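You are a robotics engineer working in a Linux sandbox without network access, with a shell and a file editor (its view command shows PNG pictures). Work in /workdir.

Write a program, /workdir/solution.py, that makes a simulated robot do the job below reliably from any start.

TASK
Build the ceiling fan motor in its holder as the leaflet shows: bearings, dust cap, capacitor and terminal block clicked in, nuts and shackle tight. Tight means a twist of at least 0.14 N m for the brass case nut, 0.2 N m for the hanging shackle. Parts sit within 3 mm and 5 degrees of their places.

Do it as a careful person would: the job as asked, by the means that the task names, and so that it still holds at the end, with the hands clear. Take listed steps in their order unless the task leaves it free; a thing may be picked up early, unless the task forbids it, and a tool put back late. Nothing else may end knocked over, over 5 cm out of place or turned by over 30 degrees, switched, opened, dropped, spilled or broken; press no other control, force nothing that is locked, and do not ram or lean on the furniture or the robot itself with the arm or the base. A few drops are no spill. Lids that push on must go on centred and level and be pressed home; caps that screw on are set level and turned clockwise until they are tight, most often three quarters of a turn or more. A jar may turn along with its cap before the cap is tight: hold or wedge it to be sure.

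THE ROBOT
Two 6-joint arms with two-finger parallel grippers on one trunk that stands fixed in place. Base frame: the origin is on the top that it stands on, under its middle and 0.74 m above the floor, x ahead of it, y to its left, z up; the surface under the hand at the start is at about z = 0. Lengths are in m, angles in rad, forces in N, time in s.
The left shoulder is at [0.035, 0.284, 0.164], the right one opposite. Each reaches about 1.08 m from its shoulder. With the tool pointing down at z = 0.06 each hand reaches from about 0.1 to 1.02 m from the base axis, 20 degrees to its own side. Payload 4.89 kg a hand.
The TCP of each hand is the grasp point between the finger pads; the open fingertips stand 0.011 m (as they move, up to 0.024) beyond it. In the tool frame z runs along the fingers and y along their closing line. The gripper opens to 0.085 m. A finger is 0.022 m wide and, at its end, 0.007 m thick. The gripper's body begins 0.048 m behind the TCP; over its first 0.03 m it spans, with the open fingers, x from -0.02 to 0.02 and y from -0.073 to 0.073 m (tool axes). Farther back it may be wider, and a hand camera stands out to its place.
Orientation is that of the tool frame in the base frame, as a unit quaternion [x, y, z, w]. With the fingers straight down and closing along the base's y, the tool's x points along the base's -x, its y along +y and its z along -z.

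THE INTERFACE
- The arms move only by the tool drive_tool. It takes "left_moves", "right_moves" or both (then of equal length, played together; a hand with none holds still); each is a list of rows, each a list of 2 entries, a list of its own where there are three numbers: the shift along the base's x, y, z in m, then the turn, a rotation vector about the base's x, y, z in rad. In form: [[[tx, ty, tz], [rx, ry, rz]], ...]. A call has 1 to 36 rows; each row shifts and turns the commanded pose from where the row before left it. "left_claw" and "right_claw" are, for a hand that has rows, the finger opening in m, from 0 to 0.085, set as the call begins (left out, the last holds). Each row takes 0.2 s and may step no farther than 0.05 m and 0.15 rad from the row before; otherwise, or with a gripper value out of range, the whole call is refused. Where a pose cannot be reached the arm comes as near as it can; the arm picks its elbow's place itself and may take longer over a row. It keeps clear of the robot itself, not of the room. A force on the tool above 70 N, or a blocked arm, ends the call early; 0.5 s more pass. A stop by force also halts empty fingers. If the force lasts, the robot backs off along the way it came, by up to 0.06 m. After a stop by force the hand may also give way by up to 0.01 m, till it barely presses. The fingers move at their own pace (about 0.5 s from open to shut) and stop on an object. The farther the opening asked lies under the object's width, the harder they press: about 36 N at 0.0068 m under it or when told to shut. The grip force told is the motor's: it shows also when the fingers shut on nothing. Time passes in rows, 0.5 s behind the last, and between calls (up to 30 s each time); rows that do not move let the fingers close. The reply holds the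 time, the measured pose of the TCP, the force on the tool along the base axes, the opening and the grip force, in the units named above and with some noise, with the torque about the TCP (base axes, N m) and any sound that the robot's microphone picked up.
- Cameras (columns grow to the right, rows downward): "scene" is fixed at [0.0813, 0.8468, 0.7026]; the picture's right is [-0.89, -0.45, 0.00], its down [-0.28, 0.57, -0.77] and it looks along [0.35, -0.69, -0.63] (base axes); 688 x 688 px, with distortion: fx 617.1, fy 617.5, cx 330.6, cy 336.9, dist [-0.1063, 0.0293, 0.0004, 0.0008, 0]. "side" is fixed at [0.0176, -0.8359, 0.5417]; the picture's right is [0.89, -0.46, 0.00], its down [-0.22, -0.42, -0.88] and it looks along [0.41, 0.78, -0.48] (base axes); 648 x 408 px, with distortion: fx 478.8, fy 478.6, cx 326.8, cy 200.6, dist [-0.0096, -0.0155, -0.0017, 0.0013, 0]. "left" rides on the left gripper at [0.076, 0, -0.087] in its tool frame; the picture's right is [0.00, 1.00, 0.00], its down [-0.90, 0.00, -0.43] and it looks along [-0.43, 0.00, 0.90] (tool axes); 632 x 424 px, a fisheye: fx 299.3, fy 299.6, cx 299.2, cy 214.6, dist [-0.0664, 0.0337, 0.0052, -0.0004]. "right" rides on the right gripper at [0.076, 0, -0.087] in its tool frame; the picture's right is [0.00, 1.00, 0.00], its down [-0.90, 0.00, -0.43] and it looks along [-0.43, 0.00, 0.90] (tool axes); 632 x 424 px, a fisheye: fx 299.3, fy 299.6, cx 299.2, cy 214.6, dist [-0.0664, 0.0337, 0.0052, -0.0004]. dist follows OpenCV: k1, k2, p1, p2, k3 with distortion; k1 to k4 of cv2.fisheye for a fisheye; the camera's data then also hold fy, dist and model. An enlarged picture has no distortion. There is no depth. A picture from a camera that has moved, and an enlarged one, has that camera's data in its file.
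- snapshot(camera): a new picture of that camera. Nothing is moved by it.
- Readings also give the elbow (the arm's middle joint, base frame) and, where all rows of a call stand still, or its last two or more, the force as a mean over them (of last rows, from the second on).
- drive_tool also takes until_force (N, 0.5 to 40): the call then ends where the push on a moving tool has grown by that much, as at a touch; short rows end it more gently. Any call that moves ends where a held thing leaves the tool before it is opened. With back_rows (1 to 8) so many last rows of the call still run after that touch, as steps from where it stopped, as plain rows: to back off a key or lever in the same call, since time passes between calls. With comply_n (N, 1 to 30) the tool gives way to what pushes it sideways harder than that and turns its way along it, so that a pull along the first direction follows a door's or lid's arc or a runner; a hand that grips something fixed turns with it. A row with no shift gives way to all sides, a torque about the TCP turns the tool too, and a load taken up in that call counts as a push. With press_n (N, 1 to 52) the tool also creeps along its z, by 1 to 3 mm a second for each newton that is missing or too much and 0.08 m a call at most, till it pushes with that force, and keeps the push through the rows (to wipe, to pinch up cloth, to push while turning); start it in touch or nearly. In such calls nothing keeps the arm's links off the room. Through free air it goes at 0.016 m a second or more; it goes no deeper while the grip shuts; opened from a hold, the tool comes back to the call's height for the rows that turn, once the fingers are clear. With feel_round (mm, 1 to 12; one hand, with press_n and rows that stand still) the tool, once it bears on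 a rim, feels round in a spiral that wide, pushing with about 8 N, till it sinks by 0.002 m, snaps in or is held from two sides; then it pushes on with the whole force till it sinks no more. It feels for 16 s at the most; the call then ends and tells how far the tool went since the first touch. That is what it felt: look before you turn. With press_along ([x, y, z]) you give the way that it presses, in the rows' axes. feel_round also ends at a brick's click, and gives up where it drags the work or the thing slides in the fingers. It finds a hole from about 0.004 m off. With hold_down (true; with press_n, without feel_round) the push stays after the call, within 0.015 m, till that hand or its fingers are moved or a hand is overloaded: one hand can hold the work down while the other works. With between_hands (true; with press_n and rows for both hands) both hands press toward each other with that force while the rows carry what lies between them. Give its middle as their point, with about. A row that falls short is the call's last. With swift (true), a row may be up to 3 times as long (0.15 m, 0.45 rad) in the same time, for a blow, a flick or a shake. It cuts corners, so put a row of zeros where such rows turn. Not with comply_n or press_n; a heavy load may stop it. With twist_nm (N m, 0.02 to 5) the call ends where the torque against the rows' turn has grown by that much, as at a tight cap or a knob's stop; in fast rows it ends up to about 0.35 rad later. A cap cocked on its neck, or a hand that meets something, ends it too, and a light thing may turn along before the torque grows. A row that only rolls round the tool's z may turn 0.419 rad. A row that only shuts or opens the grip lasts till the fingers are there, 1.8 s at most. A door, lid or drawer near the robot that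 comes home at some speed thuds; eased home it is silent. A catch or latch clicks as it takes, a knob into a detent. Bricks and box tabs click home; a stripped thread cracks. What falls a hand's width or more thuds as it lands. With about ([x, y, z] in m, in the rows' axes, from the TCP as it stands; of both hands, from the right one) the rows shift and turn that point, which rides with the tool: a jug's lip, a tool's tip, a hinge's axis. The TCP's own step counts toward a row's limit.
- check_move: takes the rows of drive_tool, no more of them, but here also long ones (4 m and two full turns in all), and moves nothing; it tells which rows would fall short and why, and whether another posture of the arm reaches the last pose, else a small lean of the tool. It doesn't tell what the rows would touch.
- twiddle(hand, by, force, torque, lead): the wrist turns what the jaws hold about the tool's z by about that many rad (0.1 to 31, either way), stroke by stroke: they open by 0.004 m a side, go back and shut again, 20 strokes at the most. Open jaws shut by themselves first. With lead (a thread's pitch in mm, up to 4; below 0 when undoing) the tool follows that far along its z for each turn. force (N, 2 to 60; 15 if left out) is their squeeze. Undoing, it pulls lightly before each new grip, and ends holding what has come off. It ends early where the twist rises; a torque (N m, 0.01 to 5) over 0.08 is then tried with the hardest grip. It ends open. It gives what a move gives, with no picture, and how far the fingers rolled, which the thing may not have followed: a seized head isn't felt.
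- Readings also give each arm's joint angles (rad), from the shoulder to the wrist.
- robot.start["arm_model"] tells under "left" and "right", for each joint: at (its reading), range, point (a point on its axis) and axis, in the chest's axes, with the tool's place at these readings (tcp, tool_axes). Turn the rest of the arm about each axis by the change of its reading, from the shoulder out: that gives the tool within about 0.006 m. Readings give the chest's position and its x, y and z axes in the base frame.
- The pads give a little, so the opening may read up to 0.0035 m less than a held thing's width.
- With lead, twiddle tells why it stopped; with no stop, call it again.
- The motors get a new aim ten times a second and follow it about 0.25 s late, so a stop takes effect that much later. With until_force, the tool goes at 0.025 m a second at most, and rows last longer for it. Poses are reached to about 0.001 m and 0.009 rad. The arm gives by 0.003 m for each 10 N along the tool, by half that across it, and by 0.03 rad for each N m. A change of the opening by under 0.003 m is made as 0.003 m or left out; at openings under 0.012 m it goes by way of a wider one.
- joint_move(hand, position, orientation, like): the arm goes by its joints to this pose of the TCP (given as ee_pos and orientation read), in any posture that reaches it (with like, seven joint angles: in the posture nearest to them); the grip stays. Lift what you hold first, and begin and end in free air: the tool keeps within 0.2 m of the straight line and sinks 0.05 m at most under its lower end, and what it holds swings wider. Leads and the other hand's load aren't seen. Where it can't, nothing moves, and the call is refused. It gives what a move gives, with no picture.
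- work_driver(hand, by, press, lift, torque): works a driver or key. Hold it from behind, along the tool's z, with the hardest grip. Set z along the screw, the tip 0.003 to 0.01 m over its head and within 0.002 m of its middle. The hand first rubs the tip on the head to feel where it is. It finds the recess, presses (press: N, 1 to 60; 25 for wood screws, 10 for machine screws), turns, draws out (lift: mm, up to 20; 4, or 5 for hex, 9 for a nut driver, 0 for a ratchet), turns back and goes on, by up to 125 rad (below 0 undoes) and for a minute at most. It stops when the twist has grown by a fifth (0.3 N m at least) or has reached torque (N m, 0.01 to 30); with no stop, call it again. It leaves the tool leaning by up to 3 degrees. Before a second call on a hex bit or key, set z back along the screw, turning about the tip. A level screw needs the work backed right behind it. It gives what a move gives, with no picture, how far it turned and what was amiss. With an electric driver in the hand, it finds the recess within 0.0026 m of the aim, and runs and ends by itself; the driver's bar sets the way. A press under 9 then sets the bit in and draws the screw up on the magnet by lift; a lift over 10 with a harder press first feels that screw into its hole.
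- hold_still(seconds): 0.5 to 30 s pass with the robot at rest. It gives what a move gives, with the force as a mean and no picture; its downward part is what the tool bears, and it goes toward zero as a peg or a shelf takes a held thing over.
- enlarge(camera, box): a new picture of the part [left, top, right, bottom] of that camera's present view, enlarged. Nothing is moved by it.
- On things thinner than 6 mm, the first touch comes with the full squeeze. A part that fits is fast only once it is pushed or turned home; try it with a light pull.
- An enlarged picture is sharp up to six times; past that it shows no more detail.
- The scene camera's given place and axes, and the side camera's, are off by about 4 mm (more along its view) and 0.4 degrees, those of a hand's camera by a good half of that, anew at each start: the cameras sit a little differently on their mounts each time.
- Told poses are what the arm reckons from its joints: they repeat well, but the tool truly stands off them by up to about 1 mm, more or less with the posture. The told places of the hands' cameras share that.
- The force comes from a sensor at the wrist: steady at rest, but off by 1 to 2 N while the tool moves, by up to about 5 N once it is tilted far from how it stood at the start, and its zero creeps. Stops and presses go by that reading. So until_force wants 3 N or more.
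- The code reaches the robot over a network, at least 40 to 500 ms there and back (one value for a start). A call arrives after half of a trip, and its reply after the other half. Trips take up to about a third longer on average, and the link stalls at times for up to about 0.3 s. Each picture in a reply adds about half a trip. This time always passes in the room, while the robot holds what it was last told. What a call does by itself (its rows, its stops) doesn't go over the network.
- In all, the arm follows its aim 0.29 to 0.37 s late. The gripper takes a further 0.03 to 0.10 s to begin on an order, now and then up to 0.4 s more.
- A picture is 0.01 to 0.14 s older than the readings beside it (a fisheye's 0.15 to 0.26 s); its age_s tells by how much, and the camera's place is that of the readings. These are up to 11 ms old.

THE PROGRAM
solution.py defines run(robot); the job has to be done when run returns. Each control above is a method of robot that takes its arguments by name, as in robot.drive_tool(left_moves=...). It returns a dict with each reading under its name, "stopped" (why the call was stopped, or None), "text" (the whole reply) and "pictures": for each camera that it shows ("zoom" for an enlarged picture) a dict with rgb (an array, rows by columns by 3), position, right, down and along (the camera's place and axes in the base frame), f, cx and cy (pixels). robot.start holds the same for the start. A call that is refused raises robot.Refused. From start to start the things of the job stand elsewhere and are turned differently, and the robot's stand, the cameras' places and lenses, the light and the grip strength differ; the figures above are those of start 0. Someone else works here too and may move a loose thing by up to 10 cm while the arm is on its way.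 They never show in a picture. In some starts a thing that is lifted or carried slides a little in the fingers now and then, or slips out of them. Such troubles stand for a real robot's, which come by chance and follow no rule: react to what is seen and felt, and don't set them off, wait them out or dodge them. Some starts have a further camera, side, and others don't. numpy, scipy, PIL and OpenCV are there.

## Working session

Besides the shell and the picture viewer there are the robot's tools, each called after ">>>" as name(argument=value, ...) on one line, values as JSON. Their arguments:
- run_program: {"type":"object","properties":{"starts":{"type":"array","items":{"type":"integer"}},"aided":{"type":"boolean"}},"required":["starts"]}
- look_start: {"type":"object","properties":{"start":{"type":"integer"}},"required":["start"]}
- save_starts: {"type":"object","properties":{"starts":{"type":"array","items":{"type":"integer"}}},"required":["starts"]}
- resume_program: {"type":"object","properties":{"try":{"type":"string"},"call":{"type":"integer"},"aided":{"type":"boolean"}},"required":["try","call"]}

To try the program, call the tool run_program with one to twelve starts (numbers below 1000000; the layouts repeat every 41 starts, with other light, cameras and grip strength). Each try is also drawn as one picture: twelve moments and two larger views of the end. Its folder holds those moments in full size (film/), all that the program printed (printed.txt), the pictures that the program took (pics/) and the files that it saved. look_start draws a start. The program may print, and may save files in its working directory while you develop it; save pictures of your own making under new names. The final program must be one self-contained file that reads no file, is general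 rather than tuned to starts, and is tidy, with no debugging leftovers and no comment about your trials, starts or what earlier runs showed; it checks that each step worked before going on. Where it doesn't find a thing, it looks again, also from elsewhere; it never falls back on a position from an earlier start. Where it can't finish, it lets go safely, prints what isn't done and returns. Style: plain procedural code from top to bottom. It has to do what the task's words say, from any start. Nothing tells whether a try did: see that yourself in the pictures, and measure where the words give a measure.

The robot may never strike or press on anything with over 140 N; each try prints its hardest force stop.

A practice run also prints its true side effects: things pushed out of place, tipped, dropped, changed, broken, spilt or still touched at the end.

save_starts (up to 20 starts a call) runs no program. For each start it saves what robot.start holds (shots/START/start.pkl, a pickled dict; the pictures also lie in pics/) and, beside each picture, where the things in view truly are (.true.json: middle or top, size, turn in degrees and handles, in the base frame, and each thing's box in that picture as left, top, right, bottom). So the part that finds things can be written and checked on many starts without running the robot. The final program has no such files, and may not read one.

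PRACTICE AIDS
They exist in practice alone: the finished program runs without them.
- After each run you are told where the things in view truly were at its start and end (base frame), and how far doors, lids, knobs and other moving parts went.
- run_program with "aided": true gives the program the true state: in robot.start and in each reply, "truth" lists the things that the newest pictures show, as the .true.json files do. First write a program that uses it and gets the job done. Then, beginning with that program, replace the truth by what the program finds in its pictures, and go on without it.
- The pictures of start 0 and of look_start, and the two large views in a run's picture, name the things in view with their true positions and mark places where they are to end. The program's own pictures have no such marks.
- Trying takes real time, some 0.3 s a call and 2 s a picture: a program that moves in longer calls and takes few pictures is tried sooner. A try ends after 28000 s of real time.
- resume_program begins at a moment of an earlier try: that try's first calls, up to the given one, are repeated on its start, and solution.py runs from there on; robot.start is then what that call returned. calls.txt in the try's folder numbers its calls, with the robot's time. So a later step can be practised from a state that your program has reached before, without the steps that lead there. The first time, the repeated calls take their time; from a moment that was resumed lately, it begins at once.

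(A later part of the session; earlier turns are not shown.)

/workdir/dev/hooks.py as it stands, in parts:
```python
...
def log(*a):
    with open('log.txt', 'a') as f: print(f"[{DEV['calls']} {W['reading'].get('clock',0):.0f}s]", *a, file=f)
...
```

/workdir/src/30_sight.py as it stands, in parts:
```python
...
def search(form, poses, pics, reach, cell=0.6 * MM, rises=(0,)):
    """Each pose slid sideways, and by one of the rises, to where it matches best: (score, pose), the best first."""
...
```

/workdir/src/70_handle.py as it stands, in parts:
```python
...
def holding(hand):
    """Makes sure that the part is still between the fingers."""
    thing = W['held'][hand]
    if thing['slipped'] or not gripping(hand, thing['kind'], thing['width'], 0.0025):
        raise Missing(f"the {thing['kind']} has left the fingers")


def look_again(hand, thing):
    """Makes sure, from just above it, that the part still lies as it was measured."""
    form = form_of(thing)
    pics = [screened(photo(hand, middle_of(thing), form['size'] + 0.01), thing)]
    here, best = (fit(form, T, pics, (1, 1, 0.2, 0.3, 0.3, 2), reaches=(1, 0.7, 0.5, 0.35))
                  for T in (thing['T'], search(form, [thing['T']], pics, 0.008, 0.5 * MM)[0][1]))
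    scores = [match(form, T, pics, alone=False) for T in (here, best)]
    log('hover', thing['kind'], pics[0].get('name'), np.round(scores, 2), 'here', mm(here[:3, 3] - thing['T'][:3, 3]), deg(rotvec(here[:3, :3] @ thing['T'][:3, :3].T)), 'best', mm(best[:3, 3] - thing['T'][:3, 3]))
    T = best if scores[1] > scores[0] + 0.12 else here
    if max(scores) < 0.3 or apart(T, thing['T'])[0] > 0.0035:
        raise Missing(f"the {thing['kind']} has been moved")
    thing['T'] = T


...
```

```bash
cd /workdir && cat src/30_sight.py; sed -n 1,157p src/20_shapes.py
```

```text
# ---------------------------------------------------------------- pictures and matching shapes to them

def project(pic, points):
    v = (points - pic['eye']) @ pic['axes'].T
    return v[..., :2] / v[..., 2:] * pic['f'] + pic['centre']


def ray_at(pic, uv):
    return unit(np.r_[(np.asarray(uv) - pic['centre']) / pic['f'], 1] @ pic['axes'])


def on_level(pic, uv, z):
    ray = ray_at(pic, uv)
    return pic['eye'] + ray * (z - pic['eye'][2]) / ray[2]


def in_view(pic, points, border=4):
    uv = project(pic, points)
    ahead = (points - pic['eye']) @ pic['axes'][2] > 0.02
    return ahead & (uv.min(-1) > border) & (uv.max(-1) < len(pic['rgb']) - 1 - border)


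def hidden(eye, points, faces):
    """Which points lie behind one of the faces, seen from the eye."""
    corners = (faces - eye).astype(np.float32)
    normals = np.cross(corners[:, 2] - corners[:, 0], corners[:, 3] - corners[:, 1])
    front = (normals * corners[:, 0]).sum(1) < 0
    corners, normals = corners[front], normals[front]
    rays = ((points - eye) * (1 - 0.0006 / norm(points - eye))[:, None]).astype(np.float32)
    hit = rays @ normals.T < (normals * corners[:, 0]).sum(1)
    for i in range(4):
        hit &= rays @ np.cross(corners[:, i], corners[:, i - 1] - corners[:, i]).T >= 0
    return hit.any(1)


def seen(form, T, pic, points):
    """Which of a shape's points (in its own frame) the picture shows."""
    world = moved(T, points)
    good = in_view(pic, world)
    good[good] = ~hidden(moved(inverse(T), pic['eye']), points[good], form['faces'])
    for screen in pic['screens']:
        good[good] = ~hidden(pic['eye'], world[good], screen)
    return good


def thinned(rows, most):
    return rows if len(rows) <= most else rows[(np.arange(most) * 0.618034 % 1 * len(rows)).astype(int)]


def outline(form, T, pic, most=900):
    """The shape's edges in the picture: their points, pixels, normals in the picture and lengths."""
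    e = form['edges']
    to_eye = moved(inverse(T), pic['eye']) - e[:, :3]
    one, two = (e[:, 6:9] * to_eye).sum(1) > 0, (e[:, 9:12] * to_eye).sum(1) > 0
    e = thinned(e[(one != two) | (one & (e[:, 12] > 0))], most)
    e = e[seen(form, T, pic, e[:, :3])]
    points = moved(T, e[:, :3])
    uv = project(pic, points)
    along = project(pic, points + e[:, 3:6] @ T[:3, :3].T * MM) - uv
    return points, uv, unit(along)[:, ::-1] * [1, -1], norm(along) * e[:, 13]


def painted(form, T, pic, most=300):
    """The shape's painted skin in the picture: pixels, paints and areas."""
    s = form['skin']
    facing = (s[:, 3:6] * unit(moved(inverse(T), pic['eye']) - s[:, :3])).sum(1)
    s = thinned(np.c_[s, facing][(facing > 0.1) & (s[:, 7] > 0)], most)
    s = s[seen(form, T, pic, s[:, :3])]
    return project(pic, moved(T, s[:, :3])), s[:, 7].astype(int), s[:, 6] * s[:, 8]


def tones(rgb):
    r, g, b = np.moveaxis(rgb.astype(np.float32) + 4, -1, 0)
    return np.stack([np.log(r + g + b), np.log(r / g), np.log(g / b)], -1)


def paint_map(tone, paint):
    """How well each pixel's tone matches a paint, from 0 to 1."""
    out = np.ones(tone.shape[:-1], np.float32)
    for i, ((low, high), soft) in enumerate(zip(PAINTS[paint], (0.3, 0.08, 0.1))):
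        out *= np.clip(np.minimum(tone[..., i] - low, high - tone[..., i]) / soft + 0.5, 0, 1)
    return out


def make_layer(pic, scale, name):
    if name == 'soft':
        return cv2.GaussianBlur(np.sqrt(pic['rgb'].astype(np.float32) + 4), (0, 0), scale)
    small = cv2.resize(pic['rgb'].astype(np.float32), None, fx=1 / scale, fy=1 / scale, interpolation=cv2.INTER_AREA)
    if name == 'edges':
        soft = cv2.GaussianBlur(np.sqrt(small + 4), (0, 0), 0.7)
        gx, gy = cv2.Sobel(soft, -1, 1, 0) / 8, cv2.Sobel(soft, -1, 0, 1) / 8
        xx, xy, yy = (gx * gx).sum(2), (gx * gy).sum(2), (gy * gy).sum(2)
        out = np.dstack([xx - yy, 2 * xy]) / (xx + yy + 0.06 + 0.12 * np.sqrt(xx + yy))[..., None]
    else:
        out = paint_map(tones(cv2.GaussianBlur(small, (0, 0), 0.7)) - W['bench'][pic['hand']], name)[..., None]
    return np.pad(out, ((64, 64), (64, 64), (0, 0)))


def layer(pic, scale, name):
    """A map of the picture: blurred by scale ('soft'), or shrunk by it: its edges' doubled direction or a paint's share."""
    kept, key = W['layers'], (pic['number'], scale, name)
    kept[key] = kept.pop(key) if key in kept else make_layer(pic, scale, name)
    while sum(image.nbytes for image in kept.values()) > 6e7:
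        del kept[next(iter(kept))]
    return kept[key]


def slide_sum(image, uv, weights, shrink, reach):
    """The weighted sum of a layer at the pixels, for every shift of them up to reach."""
    u, v = np.round((uv + 0.5) / shrink - 0.5).astype(int).T + 64 - reach
    windows = np.lib.stride_tricks.sliding_window_view(image, (2 * reach + 1,) * 2, (0, 1))
    batches = [slice(first, first + 100) for first in range(0, len(uv), 100)]
    return sum(np.tensordot(weights[batch].astype(np.float32), windows[v[batch], u[batch]], 2) for batch in batches)


def match_map(form, T, pic, shrink, reach):
    """How well the shape matches the picture, by edges and by paint, for every shift of it up to reach."""
    _, uv, n, length = outline(form, T, pic, 500)
    if len(uv) < 20:
        return np.zeros((2 * reach + 1,) * 2)
    doubled = np.c_[n[:, 0] ** 2 - n[:, 1] ** 2, 2 * n[:, 0] * n[:, 1]] * (length / length.sum())[:, None]
    score = slide_sum(layer(pic, shrink, 'edges'), uv, doubled, shrink, reach)
    uv, paint, area = painted(form, T, pic)
    if len(uv) < 5:
        return score
    for i in set(paint):
        weights = area[paint == i, None] / area.sum()
        score += 0.7 * slide_sum(layer(pic, shrink, list(PAINTS)[i]), uv[paint == i], weights, shrink, reach)
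    return score / 1.7


def shrink_for(pic, T, cell):
    return max(1, int(round(cell * pic['f'] / norm(T[:3, 3] - pic['eye']))))


def spill(form, T, pic, shrink):
    """How much of the shape's main paint the picture shows just outside its outline."""
    points, uv, n, length = outline(form, T, pic, 150)
    side = np.c_[n, np.zeros(len(n))] @ pic['axes'] * 2.2 * MM
    beside = np.vstack([points + side, points - side])
    behind = moved(inverse(T), beside + unit(beside - pic['eye']) * 2 * form['size'])
    free = in_view(pic, beside) & ~hidden(moved(inverse(T), pic['eye']), behind, form['faces'])
    free[free] = ~hidden(pic['eye'], moved(T, behind[free]), pic['screens'][0])
    if free.sum() < 5 or form['paint'] in ('any', 'wood'):
        return 0.
    weights = np.tile(length, 2)[free, None]
    return slide_sum(layer(pic, shrink, form['paint']), project(pic, beside[free]), weights / weights.sum(), shrink, 0)[0, 0]


def match(form, T, pics, cell=0.4 * MM, alone=True):
    """How well the shape matches the pictures, up to 1. alone: nothing of its own colour should be round it."""
    scores = [match_map(form, T, pic, shrink_for(pic, T, cell), 0)[0, 0]
              - (0.4 * spill(form, T, pic, shrink_for(pic, T, cell)) if alone else 0) for pic in pics]
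    return float(np.mean(scores))


def evidence(form, T, pic):
    """The match, beyond what chance gives, weighted by how much of the picture the outline runs through."""
    cells = np.round(outline(form, T, pic, 9000)[1] / shrink_for(pic, T, 2 * MM))
    return (match(form, T, [pic]) - 0.2) * len(np.unique(cells, axis=0))


def search(form, poses, pics, reach, cell=0.6 * MM, rises=(0,)):
    """Each pose slid sideways, and by one of the rises, to where it matches best: (score, pose), the best first."""
    middle = np.mean([moved(T, form['middle']) for T in poses], 0)
    across = np.arange(-int(reach / cell), int(reach / cell) + 1) * cell
    shifts = np.stack(np.meshgrid(across, across, rises), -1).reshape(-1, 3)
    maps = []
    for pic in pics:
        shrink = shrink_for(pic, frame(middle), cell)
        uv = np.clip(np.round((project(pic, middle + shifts) - project(pic, middle)) / shrink), -62, 62).astype(int)
        maps.append((pic, shrink, np.abs(uv).max(), uv + np.abs(uv).max()))
    found = []
    for T in poses:
        score = np.mean([match_map(form, T, pic, shrink, cells)[uv[:, 1], uv[:, 0]] for pic, shrink, cells, uv in maps], 0)
        found.append((float(score.max()), shifted(T, shifts[score.argmax()])))
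    return sorted(found, key=lambda item: -item[0])


def edge_offsets(form, T, pic, reach):
    """For the shape's edge points: which way and how far (m) the picture's nearest edge lies, and a weight."""
    points, uv, n, length = outline(form, T, pic)
    if len(points) < 20:
        return np.zeros((0, 3)), np.zeros((0, 3)), np.zeros(0), np.zeros(0)
    scale = pic['f'] / np.median((points - pic['eye']) @ pic['axes'][2])
    sigma = max(reach * scale, 1.)
    step = max(0.5, sigma / 5)
    blur = round(max(0.7, step), 1)
    d = np.arange(-14, 15) * step
    profile = 0
    for side in (-2, 0, 2):
        at = (uv[:, None] + d[:, None] * n[:, None] + side * n[:, None, ::-1] * [1, -1]).astype(np.float32)
        profile = profile + cv2.remap(layer(pic, blur, 'soft'), at, None, cv2.INTER_LINEAR, borderMode=cv2.BORDER_REPLICATE)
    slope = norm(profile[:, 2:] - profile[:, :-2]) / (6 * step) * max(blur, 1)
    before, here, after, d = slope[:, :-2], slope[:, 1:-1], slope[:, 2:], d[2:-2]
    merit = (here >= before) * (here > after) * here ** 2 / (here ** 2 + 0.06) * np.exp(-0.5 * (d / sigma) ** 2)
    i, j = np.arange(len(points)), merit.argmax(1)
    offset = d[j] + step * 0.5 * (after - before)[i, j] / np.maximum((2 * here - before - after)[i, j], 1e-6)
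    v = (points - pic['eye']) @ pic['axes'].T
    way = np.c_[n, -(n * v[:, :2]).sum(1) / v[:, 2]] @ pic['axes']
    return points, way, np.clip(offset, d[0], d[-1]) * v[:, 2] / pic['f'], merit[i, j] * length / length.sum()


def robust_step(J, offset, weight, reach, prior, drift):
    """The least squares step that moves edges by their offsets, held back by a prior, with outliers faded out."""
    step = np.zeros(J.shape[1])
    for _ in range(4):
        w = weight / (1 + ((offset - J @ step) / (0.5 * reach)) ** 2) * 40 / (0.15 * MM) ** 2
        step = np.linalg.solve(J.T @ (J * w[:, None]) + prior, J.T @ (w * offset) - prior @ drift)
    return step


def fit(form, T, pics, slack, axes=np.eye(3), reaches=(1.2, 0.8, 0.5, 0.35, 0.25)):
    """The pose near T that puts the shape's edges on those of the pictures.

    slack: how far it may be from T, in mm along and degrees about the three axes."""
    both = np.kron(np.eye(2), axes)
    prior = both @ np.diag((np.array(slack) * np.repeat([MM, np.pi / 180], 3)) ** -2.) @ both.T
    drift = np.zeros(6)
    for reach in reaches:
        middle = moved(T, form['middle'])
        points, way, offset, weight = map(np.concatenate, zip(*[edge_offsets(form, T, p, reach * MM) for p in pics]))
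        step = robust_step(np.c_[way, np.cross(points - middle, way)], offset, weight, reach * MM, prior, drift)
        T = shifted(turned(T, step[3:], middle), step[:3])
        drift += step
    return T


# ---------------------------------------------------------------- the parts' shapes (in mm, z up as they are fitted)

def lathe(*profile, at=(0, 0, 0), turn=(0, 0, 0), sides=32, stretch=(1, 1)):
    """A turned body. The profile runs outwards, up and inwards: (radius, height[, paint from here on])."""
    paint = []
    for point in profile:
        paint.append(point[2] if len(point) > 2 else paint[-1])
    rz = np.array([point[:2] for point in profile], float)
    a = (np.arange(sides) + 0.5) * 2 * np.pi / sides
    ring = np.c_[np.cos(a), np.sin(a)] * stretch * (1 + (np.pi / sides) ** 2 / 3 if sides > 6 else 1)
    grid = np.dstack([rz[:, None, :1] * ring, np.repeat(rz[:, 1:], sides, 1)])
    return (grid @ rot(turn).T + at) * MM, paint


def brick(x0, x1, y0, y1, z0, z1, paint):
    return lathe((0, z0, paint), (2 ** 0.5, z0), (2 ** 0.5, z1), (0, z1), sides=4,
                 at=((x0 + x1) / 2, (y0 + y1) / 2, 0), stretch=((x1 - x0) / 2, (y1 - y0) / 2))


def rod(r, z0, z1, paint, sides=16, **place):
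    return lathe((0, z0, paint), (r, z0), (r, z1), (0, z1), sides=sides, **place)


def shape(pieces, step):
    """Faces of the pieces, and samples of their edges and of their skin, about step mm apart."""
    faces, edges, skin = [], [], []
    for grid, paint in pieces:
        quads = np.stack([grid, np.roll(grid, -1, 1), np.roll(grid, (-1, -1), (0, 1)), np.roll(grid, -1, 0)], 2)
        normals = np.cross(quads[:, :, 2] - quads[:, :, 0], quads[:, :, 3] - quads[:, :, 1])
        real, normals, sides = norm(normals)[:, 0] > 1e-10, unit(normals), grid.shape[1]
        for i in np.flatnonzero(real):
            faces.append(quads[i])
            a, b, c, d = quads[i].transpose(1, 0, 2)
            crease = normals[i, 0] @ normals[i - 1, 0] < 0.93 or paint[i] != paint[i - 1]
            crease = crease and 'coil' not in (paint[i], paint[i - 1])
            for p, q, beside, sharp in ((a, b, normals[i - 1], crease), (a, d, np.roll(normals[i], 1, 0), sides <= 6)):
                length = norm(q - p).max()
                if length > 1e-5 and np.abs(beside - normals[i]).max() + (q is b) * sharp > 1e-6:
                    count = int(length / step / MM) + 1
                    for s in (np.arange(count) + 0.5) / count:
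                        edges.append(np.c_[p + s * (q - p), unit(q - p), normals[i], beside,
                                           np.full(sides, sharp), norm(q - p) / count])
            rows = int(norm(d - a).max() / step / MM) + 1
            for t in (np.arange(rows) + 0.5) / rows:
                p, q = a + t * (d - a), b + t * (c - b)
                count = int(norm(q - p).max() / step / MM) + 1
                for s in (np.arange(count) + 0.5) / count:
                    skin.append(np.c_[p + s * (q - p), normals[i], norm(q - p) * norm(d - a) / count / rows,
                                      np.full(sides, list(PAINTS).index(paint[i]))])
    edges, skin = np.vstack(edges), np.vstack(skin)
    cloud = np.vstack([edges[edges[:, 12] > 0, :3], skin[:, :3]])
    cloud = cloud[np.unique(np.round(cloud / step / MM), axis=0, return_index=True)[1]]
    low, high = cloud.min(0), cloud.max(0)
    return dict(faces=np.vstack(faces), edges=edges, skin=skin, cloud=cloud, middle=(low + high) / 2,
                height=high[2], size=norm(cloud - (low + high) / 2).max(),
                paint=list(PAINTS)[np.argmax(np.bincount(skin[:, 7].astype(int), skin[:, 6] * (skin[:, 7] > 0)))])


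# Each paint's ranges of log brightness, log red/green and log green/blue, against those of the bench top.
PAINTS = {'any': None,
          'brass': ((-1.6, 1.2), (-0.3, 0.25), (0.22, 2.0)),
          'yellow': ((-0.2, 1.0), (-0.25, 0.1), (0.2, 1.2)),
          'copper': ((-1.0, 0.6), (0.18, 0.8), (-0.1, 0.5)),
          'coil': ((-1.5, 0.6), (0.2, 1.0), (0.1, 1.5)),
          'red': ((-0.6, 0.95), (0.06, 1.0), (-0.6, -0.03)),
          'blue': ((-0.7, 0.85), (-1.0, -0.28), (-1.3, -0.5)),
          'navy': ((-1.3, 0.1), (-0.6, -0.17), (-0.9, -0.33)),
          'black': ((-3.5, -0.65), (-0.5, 0.03), (-0.6, -0.03)),
          'rubber': ((-3.5, 0.0), (-0.4, -0.03), (-0.5, -0.07)),
          'white': ((-0.05, 1.3), (-0.45, -0.06), (-0.5, -0.05)),
          'steel': ((-0.4, 1.2), (-0.45, -0.09), (-0.55, -0.1)),
          'iron': ((-1.5, 0.2), (-0.45, -0.09), (-0.55, -0.1)),
          'grey': ((-3.5, 1.2), (-0.45, -0.07), (-0.55, -0.08)),
          'metal': ((-0.75, 1.2), (-0.45, -0.05), (-0.55, -0.07)),
          'wood': ((-1.0, 0.6), (-0.09, 0.1), (-0.11, 0.17))}

STUD_RADIUS = 73
STUDS = [level(a)[:2] * STUD_RADIUS for a in np.radians([0, 120, 240])]
FLANGE, STUD_TOP = 44, 64
RAIL, WASHER_PITCH = 3.2, 46


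def bearing(bore, seal, outer, height, paint):
    return [lathe((bore + 0.7, 0, 'steel'), (seal[0], 0, paint), (seal[1], 0, 'steel'), (outer - 0.4, 0, 'any'),
                  (outer, 0.4), (outer, height - 0.4), (outer - 0.4, height, 'steel'), (seal[1], height, paint),
                  (seal[0], height, 'steel'), (bore + 0.7, height, 'any'), (bore, height - 0.7), (bore, 0.7))]


def stud(x, y, foot=FLANGE):
    return lathe((0, foot, 'any'), (2.5, foot), (2.5, STUD_TOP - 1.6), (1.5, STUD_TOP), (0, STUD_TOP), at=(x, y, 0), sides=16)


def washer(z):
    return lathe((3.2, 0, 'steel'), (7.7, 0, 'any'), (8, 0.3), (8, 1.7), (7.7, 2, 'steel'), (3.2, 2, 'any'), (2.9, 1.7), (2.9, 0.3),
                 at=(0, 0, z))


def build_shapes():
    across = (np.pi / 2, 0, 0)
    case = [lathe((0, 12, 'any'), (50, 12), (62, 41), (80, 41), (80, 43), (79, FLANGE, 'iron'), (66, FLANGE, 'metal'),
                  (61.5, FLANGE, 'any'), (60.3, 42.8), (60.3, 34), (53.3, 34, 'iron'), (38, 16), (20.8, 16, 'any'), (20.8, 27),
                  (17.3, 27), (16.1, 25.9), (16.1, 21), (10.8, 21), (10.8, 16), (0, 16), sides=64)]
    case += [stud(x, y) for x, y in STUDS]
    upper_shaft = [(7.4, 72), (4.9, 72), (4.9, 139.5), (5, 139.6), (5, 152.5), (4, 155.5), (0, 155.5)]
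    pocket = [brick(-34.1, -32.1, -17.3, 17.3, 3, 7.8, 'navy'), brick(-15.9, -13.9, -17.3, 17.3, 3, 7.8, 'navy'),
              brick(-32.1, -15.9, -17.3, -15.3, 3, 7.8, 'navy'), brick(-32.1, -15.9, 15.3, 17.3, 3, 7.8, 'navy')]
    pieces = {
        'case': (case, 4),
        'holder': ([brick(-92, 92, -92, 92, 0, 10, 'any'),
                    lathe((66, 10, 'any'), (86, 10), (86, 39), (66, 39), sides=48)], 4),
        'tray': ([brick(-65, 65, -75, 75, 0, 12, 'any'), brick(-0.3, 6.7, -66, 66, 12, 20, 'any')]
                 + [rod(r, 12, 22, 'any', at=(x, y, 0)) for x, y, r in
                    ((-37, -22, 2.3), (-37, 14, 2.3), (-37, 50, 2.3), (45, -38, 4.5), (45, 14, 4.5), (45, 52, 6.5))], 4),
        'stand': ([lathe((11, 0, 'any'), (46, 0), (46, 19, 'wood'), (11, 19, 'any'), sides=48)], 4),
        'lump': ([rod(30, 0, 25, 'any')], 4),
        'red bearing': (bearing(6.05, (8.15, 13.75), 16, 10, 'red'), 2.5),
        'blue bearing': (bearing(7.5, (9.9, 15), 17.5, 11, 'blue'), 2.5),
        'rotor ring': ([lathe((51, 0, 'any'), (57.3, 0), (57.3, 2.9), (59.9, 2.9), (59.9, 16.9), (57.3, 16.9, 'yellow'),
                              (57.3, 20), (51, 20, 'any'), (51, 16.9), (48.8, 16.9), (48.8, 2.9), (51, 2.9), sides=64)], 4),
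        'stator': ([lathe((0, 0, 'any'), (5.9, 0), (5.9, 10), (10.5, 10), (10.5, 37.8), (7.4, 37.8), *upper_shaft),
                    lathe((10.5, 14.7, 'any'), (48.5, 14.7), (48.5, 26.8), (42.5, 26.8, 'coil'), (40, 30), (35, 30),
                          (33, 26.8, 'any'), (28.5, 26.8, 'coil'), (26, 30), (23, 30), (20.5, 26.8, 'any'), (10.5, 26.8),
                          sides=48)], 3),
        'shaft': ([lathe((0, 52, 'any'), (7.4, 52), *upper_shaft, at=(0, 0, 22))], 1.5),
        'stud': ([stud(0, 0, 48.5)], 0.7),
        'stud in washer': ([stud(0, 0, 50.5), washer(48.5)], 0.7),
        'studs': ([stud(x, y) for x, y in STUDS], 1),
        'holes': ([rod(3, 4.45, 4.5, 'any', at=(x, y, 0)) for x, y in STUDS], 1),
        'spacer': ([lathe((8.3, 0, 'brass'), (10.7, 0), (10.7, 14), (8.3, 14), (7.65, 13.3), (7.65, 0.7))], 2.5),
        'cover': ([lathe((61, 0, 'any'), (63.5, 0), (63.5, 2, 'copper'), (80, 2), (80, 4.5), (63.9, 4.5), (63.9, 13),
                         (61.6, 16.5), (42, 22.5), (22, 25, 'any'), (22, 36.3), (21.4, 37), (18.7, 37), (17.7, 35.8),
                         (17.7, 30), (12, 30), (12, 23), sides=64)], 4),
        'washer': ([washer(0)], 1.5),
        'nut': ([lathe((0, 14, 'any'), (3, 14), (3, 0, 'brass'), (5.5, 0), (5.5, 16), (9.2, 16), (9.8, 16.9), (9.8, 27.1), (9.2, 28),
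                       (0, 28))], 2),
        'dust cap': ([lathe((22.3, 0, 'any'), (25, 0), (25, 11), (23.9, 12, 'steel'), (8.25, 12, 'any'), (8.25, 10),
                            (22.3, 10))], 3),
        'carrier plate': ([lathe((5.2, 0, 'navy'), (40, 0), (40, 3), (9.4, 3), (9.4, 27.8), (5.2, 27.8, 'any'), sides=48),
                           lathe((12.7, 3, 'navy'), (14.7, 3), (14.7, 10), (12.7, 10), at=(25, 0, 0))] + pocket, 3),
        'terminal block': ([brick(-7.5, 7.5, -14.8, 14.8, 0.2, 11.5, 'white')]
                           + [brick(-7.3, 7.3, y - 3.5, y + 3.5, 11.5, 16.9, 'white') for y in (-10.1, 0, 10.1)]
                           + [rod(2.3, 17, 17.1, 'any', 8, at=(x, y, 0)) for x in (-4, 4) for y in (-10, 0, 10)], 2),
        'capacitor': ([lathe((0, 0, 'white'), (11.8, 0), (12.6, 0.8), (12.6, 37.2), (11.8, 38), (11.2, 38, 'copper'), (0, 38)),
                       rod(2.5, 38, 42, 'any', 8)], 2.5),
        'sleeve': ([lathe((5.8, 0, 'rubber'), (9.4, 0, 'black'), (9.4, 27, 'rubber'), (5.8, 27, 'black'), (5.15, 26.3),
                          (5.15, 0.7))], 2.5),
        'canopy': ([lathe((41, 0, 'copper'), (43, 0), (43, 42), (36.7, 53.2), (14.6, 56), (14.6, 67.2), (13.8, 68),
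                          (4.9, 68, 'any'), (4.9, 54), (41, 42), sides=48)], 4),
        'shackle': ([lathe((0, 14, 'any'), (5, 14), (5, 0, 'metal'), (12.5, 0), (12.5, 17), (0, 17)),
                     brick(-12, 12, -13.2, 13.2, 17, 21, 'metal'), brick(-12, 12, -13.2, -11.2, 21, 53.5, 'metal'),
                     brick(-12, 12, 11.2, 13.2, 21, 53.5, 'metal'),
                     rod(4.2, -16.2, 16.2, 'any', 8, at=(0, 0, 41.6), turn=across),
                     lathe((0, -11, 'black'), (13.3, -11), (13.3, -7), (9, -2), (9, 2), (13.3, 7), (13.3, 11), (0, 11),
                           at=(0, 0, 41.6), turn=across, sides=24)], 2.5)}
    return {kind: shape(*made) for kind, made in pieces.items()}
```

```bash
cd /workdir && for r in 036 039 047 048 051; do for d in runs/${r}_start*; do n=$(grep -c "left the tool" $d/log.txt); t=$(grep -c "TROUBLE" $d/log.txt); echo "$d left=$n trouble=$t: $(grep "TROUBLE\|GAVE UP" $d/log.txt | sed 's/.*\] //; s/TROUBLE the //; s/ has left the fingers/ SLIP/; s/ has been moved/ MOVED/' | cut -c1-40 | tr '\n' ';' | cut -c1-330)"; done; done | grep -v "trouble=0" | grep "036\|039\|047\|048"
```

```text
runs/036_start1 left=1 trouble=10: fingers met something at the spacer;fingers met something at the spacer;fingers met something at the spacer;fingers met something at the spacer;GAVE UP spacer the fingers met something;TROUBLE no clear way for the right hand;terminal block does not click in;terminal block does not click in;terminal block does not click in;GAVE U
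runs/036_start10 left=0 trouble=3: TROUBLE no clear way for the left hand;TROUBLE no clear way for the left hand;TROUBLE no clear way for the left hand;
runs/036_start11 left=0 trouble=24: TROUBLE drive_tool was refused: row 1 st;left hand stopped on its way: None;nut MOVED;place for the nut cannot be made out;GAVE UP nut the place for the nut cannot;place for the nut cannot be made out;place for the nut cannot be made out;place for the nut cannot be made out;place for the nut cannot be made out;GAVE UP nut the pl
runs/036_start12 left=5 trouble=5: right hand stopped on its way: stopped i;right hand stopped on its way: stopped i;fingers met something at the nut;nut SLIP;capacitor does not click in;
runs/036_start2 left=2 trouble=14: TROUBLE no clear way for the left hand;fingers met something at the nut;fingers met something at the nut;fingers met something at the nut;fingers met something at the nut;GAVE UP nut the fingers met something at;fingers met something at the nut;fingers met something at the nut;fingers met something at the nut;fingers met somethi
runs/036_start3 left=4 trouble=6: rotor ring SLIP;place for the dust cap cannot be made ou;place for the dust cap cannot be made ou;place for the dust cap cannot be made ou;place for the dust cap cannot be made ou;GAVE UP dust cap the place for the dust ;canopy SLIP;
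runs/036_start4 left=0 trouble=3: TROUBLE no clear way for the left hand;TROUBLE no clear way for the left hand;TROUBLE no clear way for the left hand;
runs/036_start5 left=0 trouble=3: TROUBLE no clear way for the left hand;TROUBLE no clear way for the left hand;TROUBLE no clear way for the left hand;
runs/036_start6 left=0 trouble=3: TROUBLE no clear way for the left hand;TROUBLE no clear way for the left hand;TROUBLE no clear way for the left hand;
runs/036_start7 left=0 trouble=4: shackle MOVED;shackle MOVED;shackle MOVED;shackle MOVED;GAVE UP shackle the shackle MOVED;
runs/036_start8 left=0 trouble=3: TROUBLE no clear way for the left hand;TROUBLE no clear way for the left hand;TROUBLE no clear way for the left hand;
runs/036_start9 left=0 trouble=3: TROUBLE no clear way for the right hand;TROUBLE no clear way for the right hand;TROUBLE no clear way for the right hand;
runs/039_start10 left=0 trouble=4: fingers met something at the spacer;fingers met something at the spacer;fingers met something at the spacer;fingers have no room at the nut;
runs/039_start13 left= trouble=: 
runs/039_start14 left= trouble=: 
runs/039_start15 left=1 trouble=2: nut SLIP;shackle SLIP;GAVE UP shackle the shackle cannot be fo;
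runs/039_start16 left=10 trouble=7: right hand stopped on its way: stopped i;left hand stopped on its way: stopped in;nut MOVED;sleeve SLIP;right hand stopped on its way: stopped i;shackle does not sit in its place;shaft cannot be made out;GAVE UP shackle the shackle cannot be fo;
runs/039_start17 left=3 trouble=2: nut MOVED;right hand stopped on its way: stopped i;
runs/039_start4 left=0 trouble=2: left hand stopped on its way: stopped in;left hand stopped on its way: stopped in;
runs/039_start5 left=1 trouble=1: GAVE UP blue bearing the blue bearing ca;shackle SLIP;GAVE UP shackle the shackle cannot be fo;
runs/047_start1 left=1 trouble=2: right hand stopped on its way: None;capacitor does not click in;
runs/047_start11 left=0 trouble=7: TROUBLE something lies in the way;TROUBLE no clear way for the right hand;TROUBLE no clear way for the right hand;TROUBLE no clear way for the right hand;TROUBLE no clear way for the right hand;GAVE UP shackle no clear way for the rig;TROUBLE no clear way for the right hand;TROUBLE no clear way for the right hand;
runs/047_start12 left=2 trouble=1: right hand stopped on its way: stopped i;
runs/047_start13 left=8 trouble=4: right hand stopped on its way: stopped i;right hand stopped on its way: stopped i;right hand stopped on its way: stopped i;dust cap does not sit in its place;
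runs/047_start14 left=2 trouble=1: nut SLIP;
runs/047_start18 left=4 trouble=2: blue bearing SLIP;right hand stopped on its way: stopped i;
runs/047_start19 left=1 trouble=1: carrier plate MOVED;
runs/047_start2 left=1 trouble=4: fingers missed the spacer;dust cap does not sit in its place;left hand stopped on its way: None;capacitor does not sit in its place;
runs/047_start6 left=0 trouble=17: red bearing MOVED;TROUBLE no clear way for the right hand;TROUBLE no clear way for the right hand;TROUBLE no clear way for the right hand;TROUBLE no clear way for the right hand;GAVE UP red bearing no clear way for the;TROUBLE no clear way for the right hand;TROUBLE no clear way for the right hand;TROUBLE no clear way for the ri
runs/047_start7 left=1 trouble=1: nut MOVED;
runs/047_start9 left=4 trouble=8: right hand stopped on its way: stopped i;nut MOVED;blue bearing SLIP;shackle SLIP;shackle does not go in;shaft cannot be made out;shaft cannot be made out;shaft cannot be made out;GAVE UP shackle the shaft cannot be made;
runs/048_start0 left=2 trouble=6: right hand stopped on its way: None;terminal block has slid in the fingers;terminal block has slid in the fingers;terminal block has slid in the fingers;terminal block has slid in the fingers;terminal block has slid in the fingers;GAVE UP terminal block the terminal bloc;
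runs/048_start10 left=2 trouble=1: fingers missed the spacer;
runs/048_start15 left=5 trouble=2: right hand stopped on its way: stopped i;shackle has slid in the fingers;
runs/048_start16 left=3 trouble=1: right hand stopped on its way: stopped i;
runs/048_start17 left=4 trouble=2: left hand stopped on its way: stopped in;shackle SLIP;
runs/048_start42 left=6 trouble=4: left hand stopped on its way: stopped in;nut SLIP;nut MOVED;nut SLIP;
runs/048_start8 left=1 trouble=7: nut MOVED;dust cap does not sit in its place;TROUBLE no clear way for the left hand;TROUBLE no clear way for the left hand;TROUBLE no clear way for the left hand;TROUBLE no clear way for the left hand;TROUBLE no clear way for the left hand;GAVE UP capacitor no clear way for the l;
runs/048_start9 left=6 trouble=4: red bearing MOVED;right hand stopped on its way: stopped i;right hand stopped on its way: stopped i;nut cannot be stood up;grep: runs/039_start13/log.txt: No such file or directory
grep: runs/039_start13/log.txt: No such file or directory
grep: runs/039_start13/log.txt: No such file or directory
grep: runs/039_start14/log.txt: No such file or directory
grep: runs/039_start14/log.txt: No such file or directory
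grep: runs/039_start14/log.txt: No such file or directory
```

```bash
cd /workdir && grep -n "ring\|TROUBLE\|left the tool\|thud\|sight" runs/051_start51/log.txt | cut -c1-260 | sed -n 1,50p
```

```text
1:[51 130s] things [('case', 0.79, [314.3, -19.7, 37.2]), ('holder', 0, [314.3, -19.7, 19.5]), ('cover', 0.86, [353.6, 214.9, 18.5]), ('canopy', 0.8, [147.4, -29.9, 35.3]), ('stator', 0.61, [382.4, -181.5, 81.5]), ('rotor ring', 0.89, [543.7, 373.9, 9.8]), ('c
4:[55 155s] inspect red bearing -> red bearing p023 0.9 [373.3, -493.0, 5.0] moved 0.4 tilt 0.0 true-est [0.7, -1.0, 0.0]
5:[55 155s] located red bearing 23 0.9 [373.3, -493.0, 5.0] 0.0
7:[59 164s] sight case p025 0.79 [0.1, -0.0, 0.0] [0.0, -0.0, -0.0]
8:[61 172s] hover red bearing p027 [0.92 0.92] here [0.1, -0.2, -0.1] [0.0, 0.1, -0.1] best [0.1, -0.2, -0.1]
21:[85 222s] sight red bearing p029 0.92 [-0.2, -0.2, 0.6] [-0.1, 0.5, -0.0]
24:[90 235s] inspect rotor ring -> rotor ring p031 0.86 [543.7, 374.3, 10.0] moved 0.4 tilt 0.0 true-est [1.3, -0.3, -0.0]
25:[90 235s] located rotor ring 31 0.86 [543.7, 374.3, 10.0] 0.0
27:[94 246s] sight case p033 0.77 [-0.0, 0.2, 0.0] [0.0, 0.0, 0.1]
28:[96 253s] hover rotor ring p035 [0.79 0.8 ] here [0.2, 0.1, 0.3] [-0.2, -0.4, 0.1] best [0.2, 0.1, 0.3]
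30:[99 260s]    drive_tool {} -> ['stopped in row 5 (left hand): the held thing left the tool; the commanded pose is now the measured one'] [490.8, 375.0, 78.3] F [0.2, 0.3, -0.6] M [-0.04, 0.02, 0.0] w 0.0
31:[99 260s] TROUBLE the rotor ring has left the fingers
32:[104 274s] found near rotor ring 0.9 [537.9, 372.3, 9.7]
34:[108 281s] inspect rotor ring -> rotor ring p037 0.84 [537.7, 372.8, 10.0] moved 0.6 tilt 0.0 true-est [1.3, -0.8, -0.0]
35:[108 281s] located rotor ring 37 0.84 [537.7, 372.8, 10.0] 0.0
37:[112 290s] sight case p039 0.78 [-0.1, -0.2, -0.0] [-0.0, 0.0, -0.1]
38:[114 297s] hover rotor ring p041 [0.82 0.82] here [0.2, 0.1, 0.2] [0.3, -0.2, -0.0] best [0.2, 0.1, 0.2]
40:[118 311s]    drive_tool {} -> ['stopped in row 27 (left hand): the held thing left the tool; the commanded pose is now the measured one'] [277.8, -58.5, 101.1] F [0.8, 0.0, -0.2] M [-0.02, 0.11, 0.04] w 0.0
41:[118 311s] TROUBLE the left hand stopped on its way: stopped in row 27 (left hand): the held thing left the tool; the commanded pose is now the measured one
43:[123 319s] sight rotor ring p042 0.6 [-4.1, -4.2, 2.4] [-0.1, 0.6, 0.0]
46:[127 325s] inspect rotor ring -> rotor ring p044 0.45 [310.6, -24.6, 41.0] moved 5.5 tilt 0.0 true-est [0.4, -0.4, 9.0]
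47:[127 325s] located rotor ring 44 0.45 [310.6, -24.6, 41.0] 0.0
48:[127 325s] TROUBLE the fingers have no room at the rotor ring
50:[144 362s] things [('cover', 0.86, [353.5, 215.1, 18.4]), ('canopy', 0.81, [147.4, -29.5, 35.3]), ('carrier plate', 0.81, [153.0, 188.4, 13.8]), ('blue bearing', 0.9, [568.2, -281.9, 5.5]), ('dust cap', 0.66, [126.6, -154.3, 5.9]), ('washer', 0.96, [373.4, 
51:[180 462s] GAVE UP rotor ring the rotor ring cannot be found
52:[234 591s] things [('cover', 0.86, [353.5, 215.0, 18.3]), ('canopy', 0.82, [147.2, -30.1, 35.3]), ('carrier plate', 0.82, [153.2, 188.4, 13.8]), ('blue bearing', 0.91, [567.9, -281.7, 5.5]), ('dust cap', 0.68, [126.6, -154.3, 5.9]), ('washer', 0.96, [371.2,
54:[270 692s] unfitted ['rotor ring', 'stator', 'spacer', 'cover', 'washer', 'washer', 'washer', 'nut', 'nut', 'nut', 'blue bearing', 'dust cap', 'carrier plate', 'terminal block', 'capacitor', 'sleeve', 'canopy', 'shackle']
```

```bash
cd /workdir && python3 - <<'E'
import glob,re
for f in sorted(glob.glob('runs/03[69]_start*/log.txt')+glob.glob('runs/04[78]_start*/log.txt')+glob.glob('runs/051_start*/log.txt')):
    L=open(f).read().split('\n'); kind=None; case=None; loc=None
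    for i,l in enumerate(L):
        m=re.search(r"\('case', [\d.]+, \[([-\d.]+), ([-\d.]+)",l)
        if m: case=(float(m[1]),float(m[2]))
        m=re.search(r"\] located (.*?) \d+ [\d.]+ \[([-\d.]+), ([-\d.]+)",l)
        if m: kind=m[1]; loc=(float(m[2]),float(m[3]))
        if 'left the tool' in l and 'drive_tool' in l and any('TROUBLE' in x for x in L[i+1:i+3]):
            m=re.search(r"\] \[([-\d.]+), ([-\d.]+), ([-\d.]+)\] F",l)
            if m and case:
                p=[float(x) for x in m.groups()]
                print(f[5:16],kind,'z',p[2],'from pick',round(((p[0]-loc[0])**2+(p[1]-loc[1])**2)**.5),'from case',round(((p[0]-case[0])**2+(p[1]-case[1])**2)**.5), '|', next((x[x.index(']')+1:][:60] for x in L[i+1:i+12] if 'found' in x or 'inspect' in x or 'GAVE' in x or 'second' in x),''))
E
```

```text
036_start1/ terminal block z 150.0 from pick 2 from case 23 |  inspect terminal block -> terminal block p190 0.76 [376.1, 
036_start12 red bearing z 203.8 from pick 188 from case 204 |  found again red bearing 0.93 [180.6, -171.3, 4.9]
036_start12 stator z 221.5 from pick 11 from case 192 |  found again stator 0.36 [462.2, -194.0, 77.9]
036_start12 nut z 71.4 from pick 11 from case 185 |  inspect nut -> nut p116 0.74 [278.1, -235.9, 9.8] moved 0.5
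036_start3/ rotor ring z 82.7 from pick 53 from case 405 |  found again rotor ring 0.89 [555.9, 391.0, 10.3]
036_start3/ canopy z 119.6 from pick 5 from case 273 |  found again canopy 0.74 [126.4, 105.3, 35.4]
039_start15 nut z 70.4 from pick 1 from case 163 |  found near nut 0.7 [500.4, -161.1, 9.7]
039_start16 red bearing z 102.8 from pick 481 from case 1 |  second look home
039_start16 cover z 257.7 from pick 5 from case 209 |  found near cover 0.85 [440.4, 179.1, 18.3]
039_start16 sleeve z 78.7 from pick 7 from case 472 |  found near sleeve 0.83 [317.9, -493.1, 13.5]
039_start16 shackle z 157.6 from pick 23 from case 481 |  found near shackle 0.7 [503.6, -478.5, 13.3]
039_start16 shackle z 178.7 from pick 540 from case 48 |  second look gone
039_start17 nut z 143.2 from pick 13 from case 411 |  found near nut 0.67 [592.8, -357.6, 9.7]
047_start12 nut z 100.6 from pick 52 from case 121 |  found near nut 0.71 [336.8, -156.1, 9.7]
047_start13 nut z 78.5 from pick 88 from case 471 |  found near nut 0.7 [431.5, -478.5, 9.7]
047_start13 nut z 57.7 from pick 129 from case 173 |  found near nut 0.77 [252.3, -59.3, 13.9]
047_start13 nut z 214.1 from pick 6 from case 124 |  found near nut 0.67 [206.7, -72.6, 9.7]
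047_start14 nut z 73.0 from pick 14 from case 538 |  found near nut 0.72 [575.4, -519.5, 9.7]
047_start18 blue bearing z 75.2 from pick 7 from case 138 |  found near blue bearing 0.95 [239.8, -55.7, 5.5]
047_start18 terminal block z 197.8 from pick 3 from case 491 |  found near terminal block 0.71 [534.4, -482.3, 8.6]
047_start9/ nut z 177.1 from pick 1 from case 463 |  found near nut 0.71 [559.7, -365.4, 13.9]
047_start9/ blue bearing z 74.7 from pick 6 from case 367 |  found near blue bearing 0.95 [514.5, -272.3, 5.4]
047_start9/ shackle z 72.5 from pick 23 from case 204 |  found near shackle 0.66 [245.2, -179.0, 13.3]
048_start15 sleeve z 200.6 from pick 237 from case 133 |  found near sleeve 0.75 [513.2, -345.2, 9.3]
048_start16 shackle z 63.6 from pick 57 from case 402 |  found near shackle 0.7 [507.9, -422.4, 15.9]
048_start17 capacitor z 252.2 from pick 29 from case 397 |  found near capacitor 0.84 [395.7, 420.8, 13.0]
048_start17 shackle z 72.3 from pick 25 from case 447 |  found near shackle 0.64 [580.4, -335.1, 13.2]
048_start42 cover z 278.0 from pick 4 from case 208 |  found near cover 0.77 [418.0, 181.1, 18.2]
048_start42 nut z 70.4 from pick 1 from case 451 |  found near nut 0.65 [374.1, -470.1, 9.7]
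048_start42 nut z 83.8 from pick 0 from case 379 |  found near nut 0.61 [564.6, -329.3, 9.6]
048_start9/ spacer z 310.3 from pick 385 from case 95 |  found again spacer 0.74 [134.1, -95.8, 10.6]
048_start9/ spacer z 151.1 from pick 29 from case 196 |  found near spacer 0.91 [134.1, -117.3, 6.8]
051_start41 washer z 26.6 from pick 7 from case 152 |  inspect washer -> washer p076 0.93 [476.2, -74.8, 1.0] move
051_start41 washer z 26.9 from pick 8 from case 158 |  inspect washer -> washer p087 0.89 [438.2, -304.7, 20.0] mo
051_start42 red bearing z 73.9 from pick 1 from case 169 |  found near red bearing 0.88 [321.3, -194.5, 4.9]
051_start42 rotor ring z 161.4 from pick 57 from case 359 |  found near rotor ring 0.9 [308.2, 355.9, 9.4]
051_start42 washer z 59.0 from pick 7 from case 273 |  found near washer 0.84 [440.4, -287.9, 19.8]
051_start43 washer z 44.0 from pick 8 from case 166 |  found near washer 0.87 [463.3, -161.2, 0.8]
051_start44 washer z 28.3 from pick 3 from case 196 |  inspect washer -> washer p072 0.95 [489.9, -169.9, 1.0] mov
051_start44 washer z 36.9 from pick 12 from case 346 |  inspect washer -> washer p093 0.84 [430.6, -363.2, 13.0] mo
051_start44 washer z 76.7 from pick 21 from case 322 |  found near washer 0.87 [359.0, -262.1, 0.9]
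051_start45 washer z 28.5 from pick 3 from case 121 |  inspect washer -> washer p110 0.91 [429.2, -74.8, 1.0] move
051_start45 washer z 27.6 from pick 7 from case 122 |  inspect washer -> washer p124 0.96 [428.8, -79.8, 1.0] move
051_start47 washer z 56.2 from pick 11 from case 368 |  found near washer 0.8 [370.0, -478.7, 12.8]
051_start48 washer z 52.6 from pick 8 from case 147 |  found near washer 0.92 [383.8, -160.8, 0.8]
051_start48 washer z 27.5 from pick 8 from case 147 |  GAVE UP washer the fingers missed the washer
051_start49 washer z 26.8 from pick 8 from case 248 |  inspect washer -> washer p086 0.91 [451.3, -361.7, 1.0] mov
051_start49 washer z 27.0 from pick 10 from case 268 |  inspect washer -> washer p097 0.94 [447.1, -363.1, 1.0] mov
051_start51 rotor ring z 78.3 from pick 53 from case 432 |  found near rotor ring 0.9 [537.9, 372.3, 9.7]
051_start51 rotor ring z 101.1 from pick 504 from case 53 |  second look gone
051_start53 washer z 159.3 from pick 20 from case 143 |  found near washer 0.78 [522.2, -15.6, 0.8]
```

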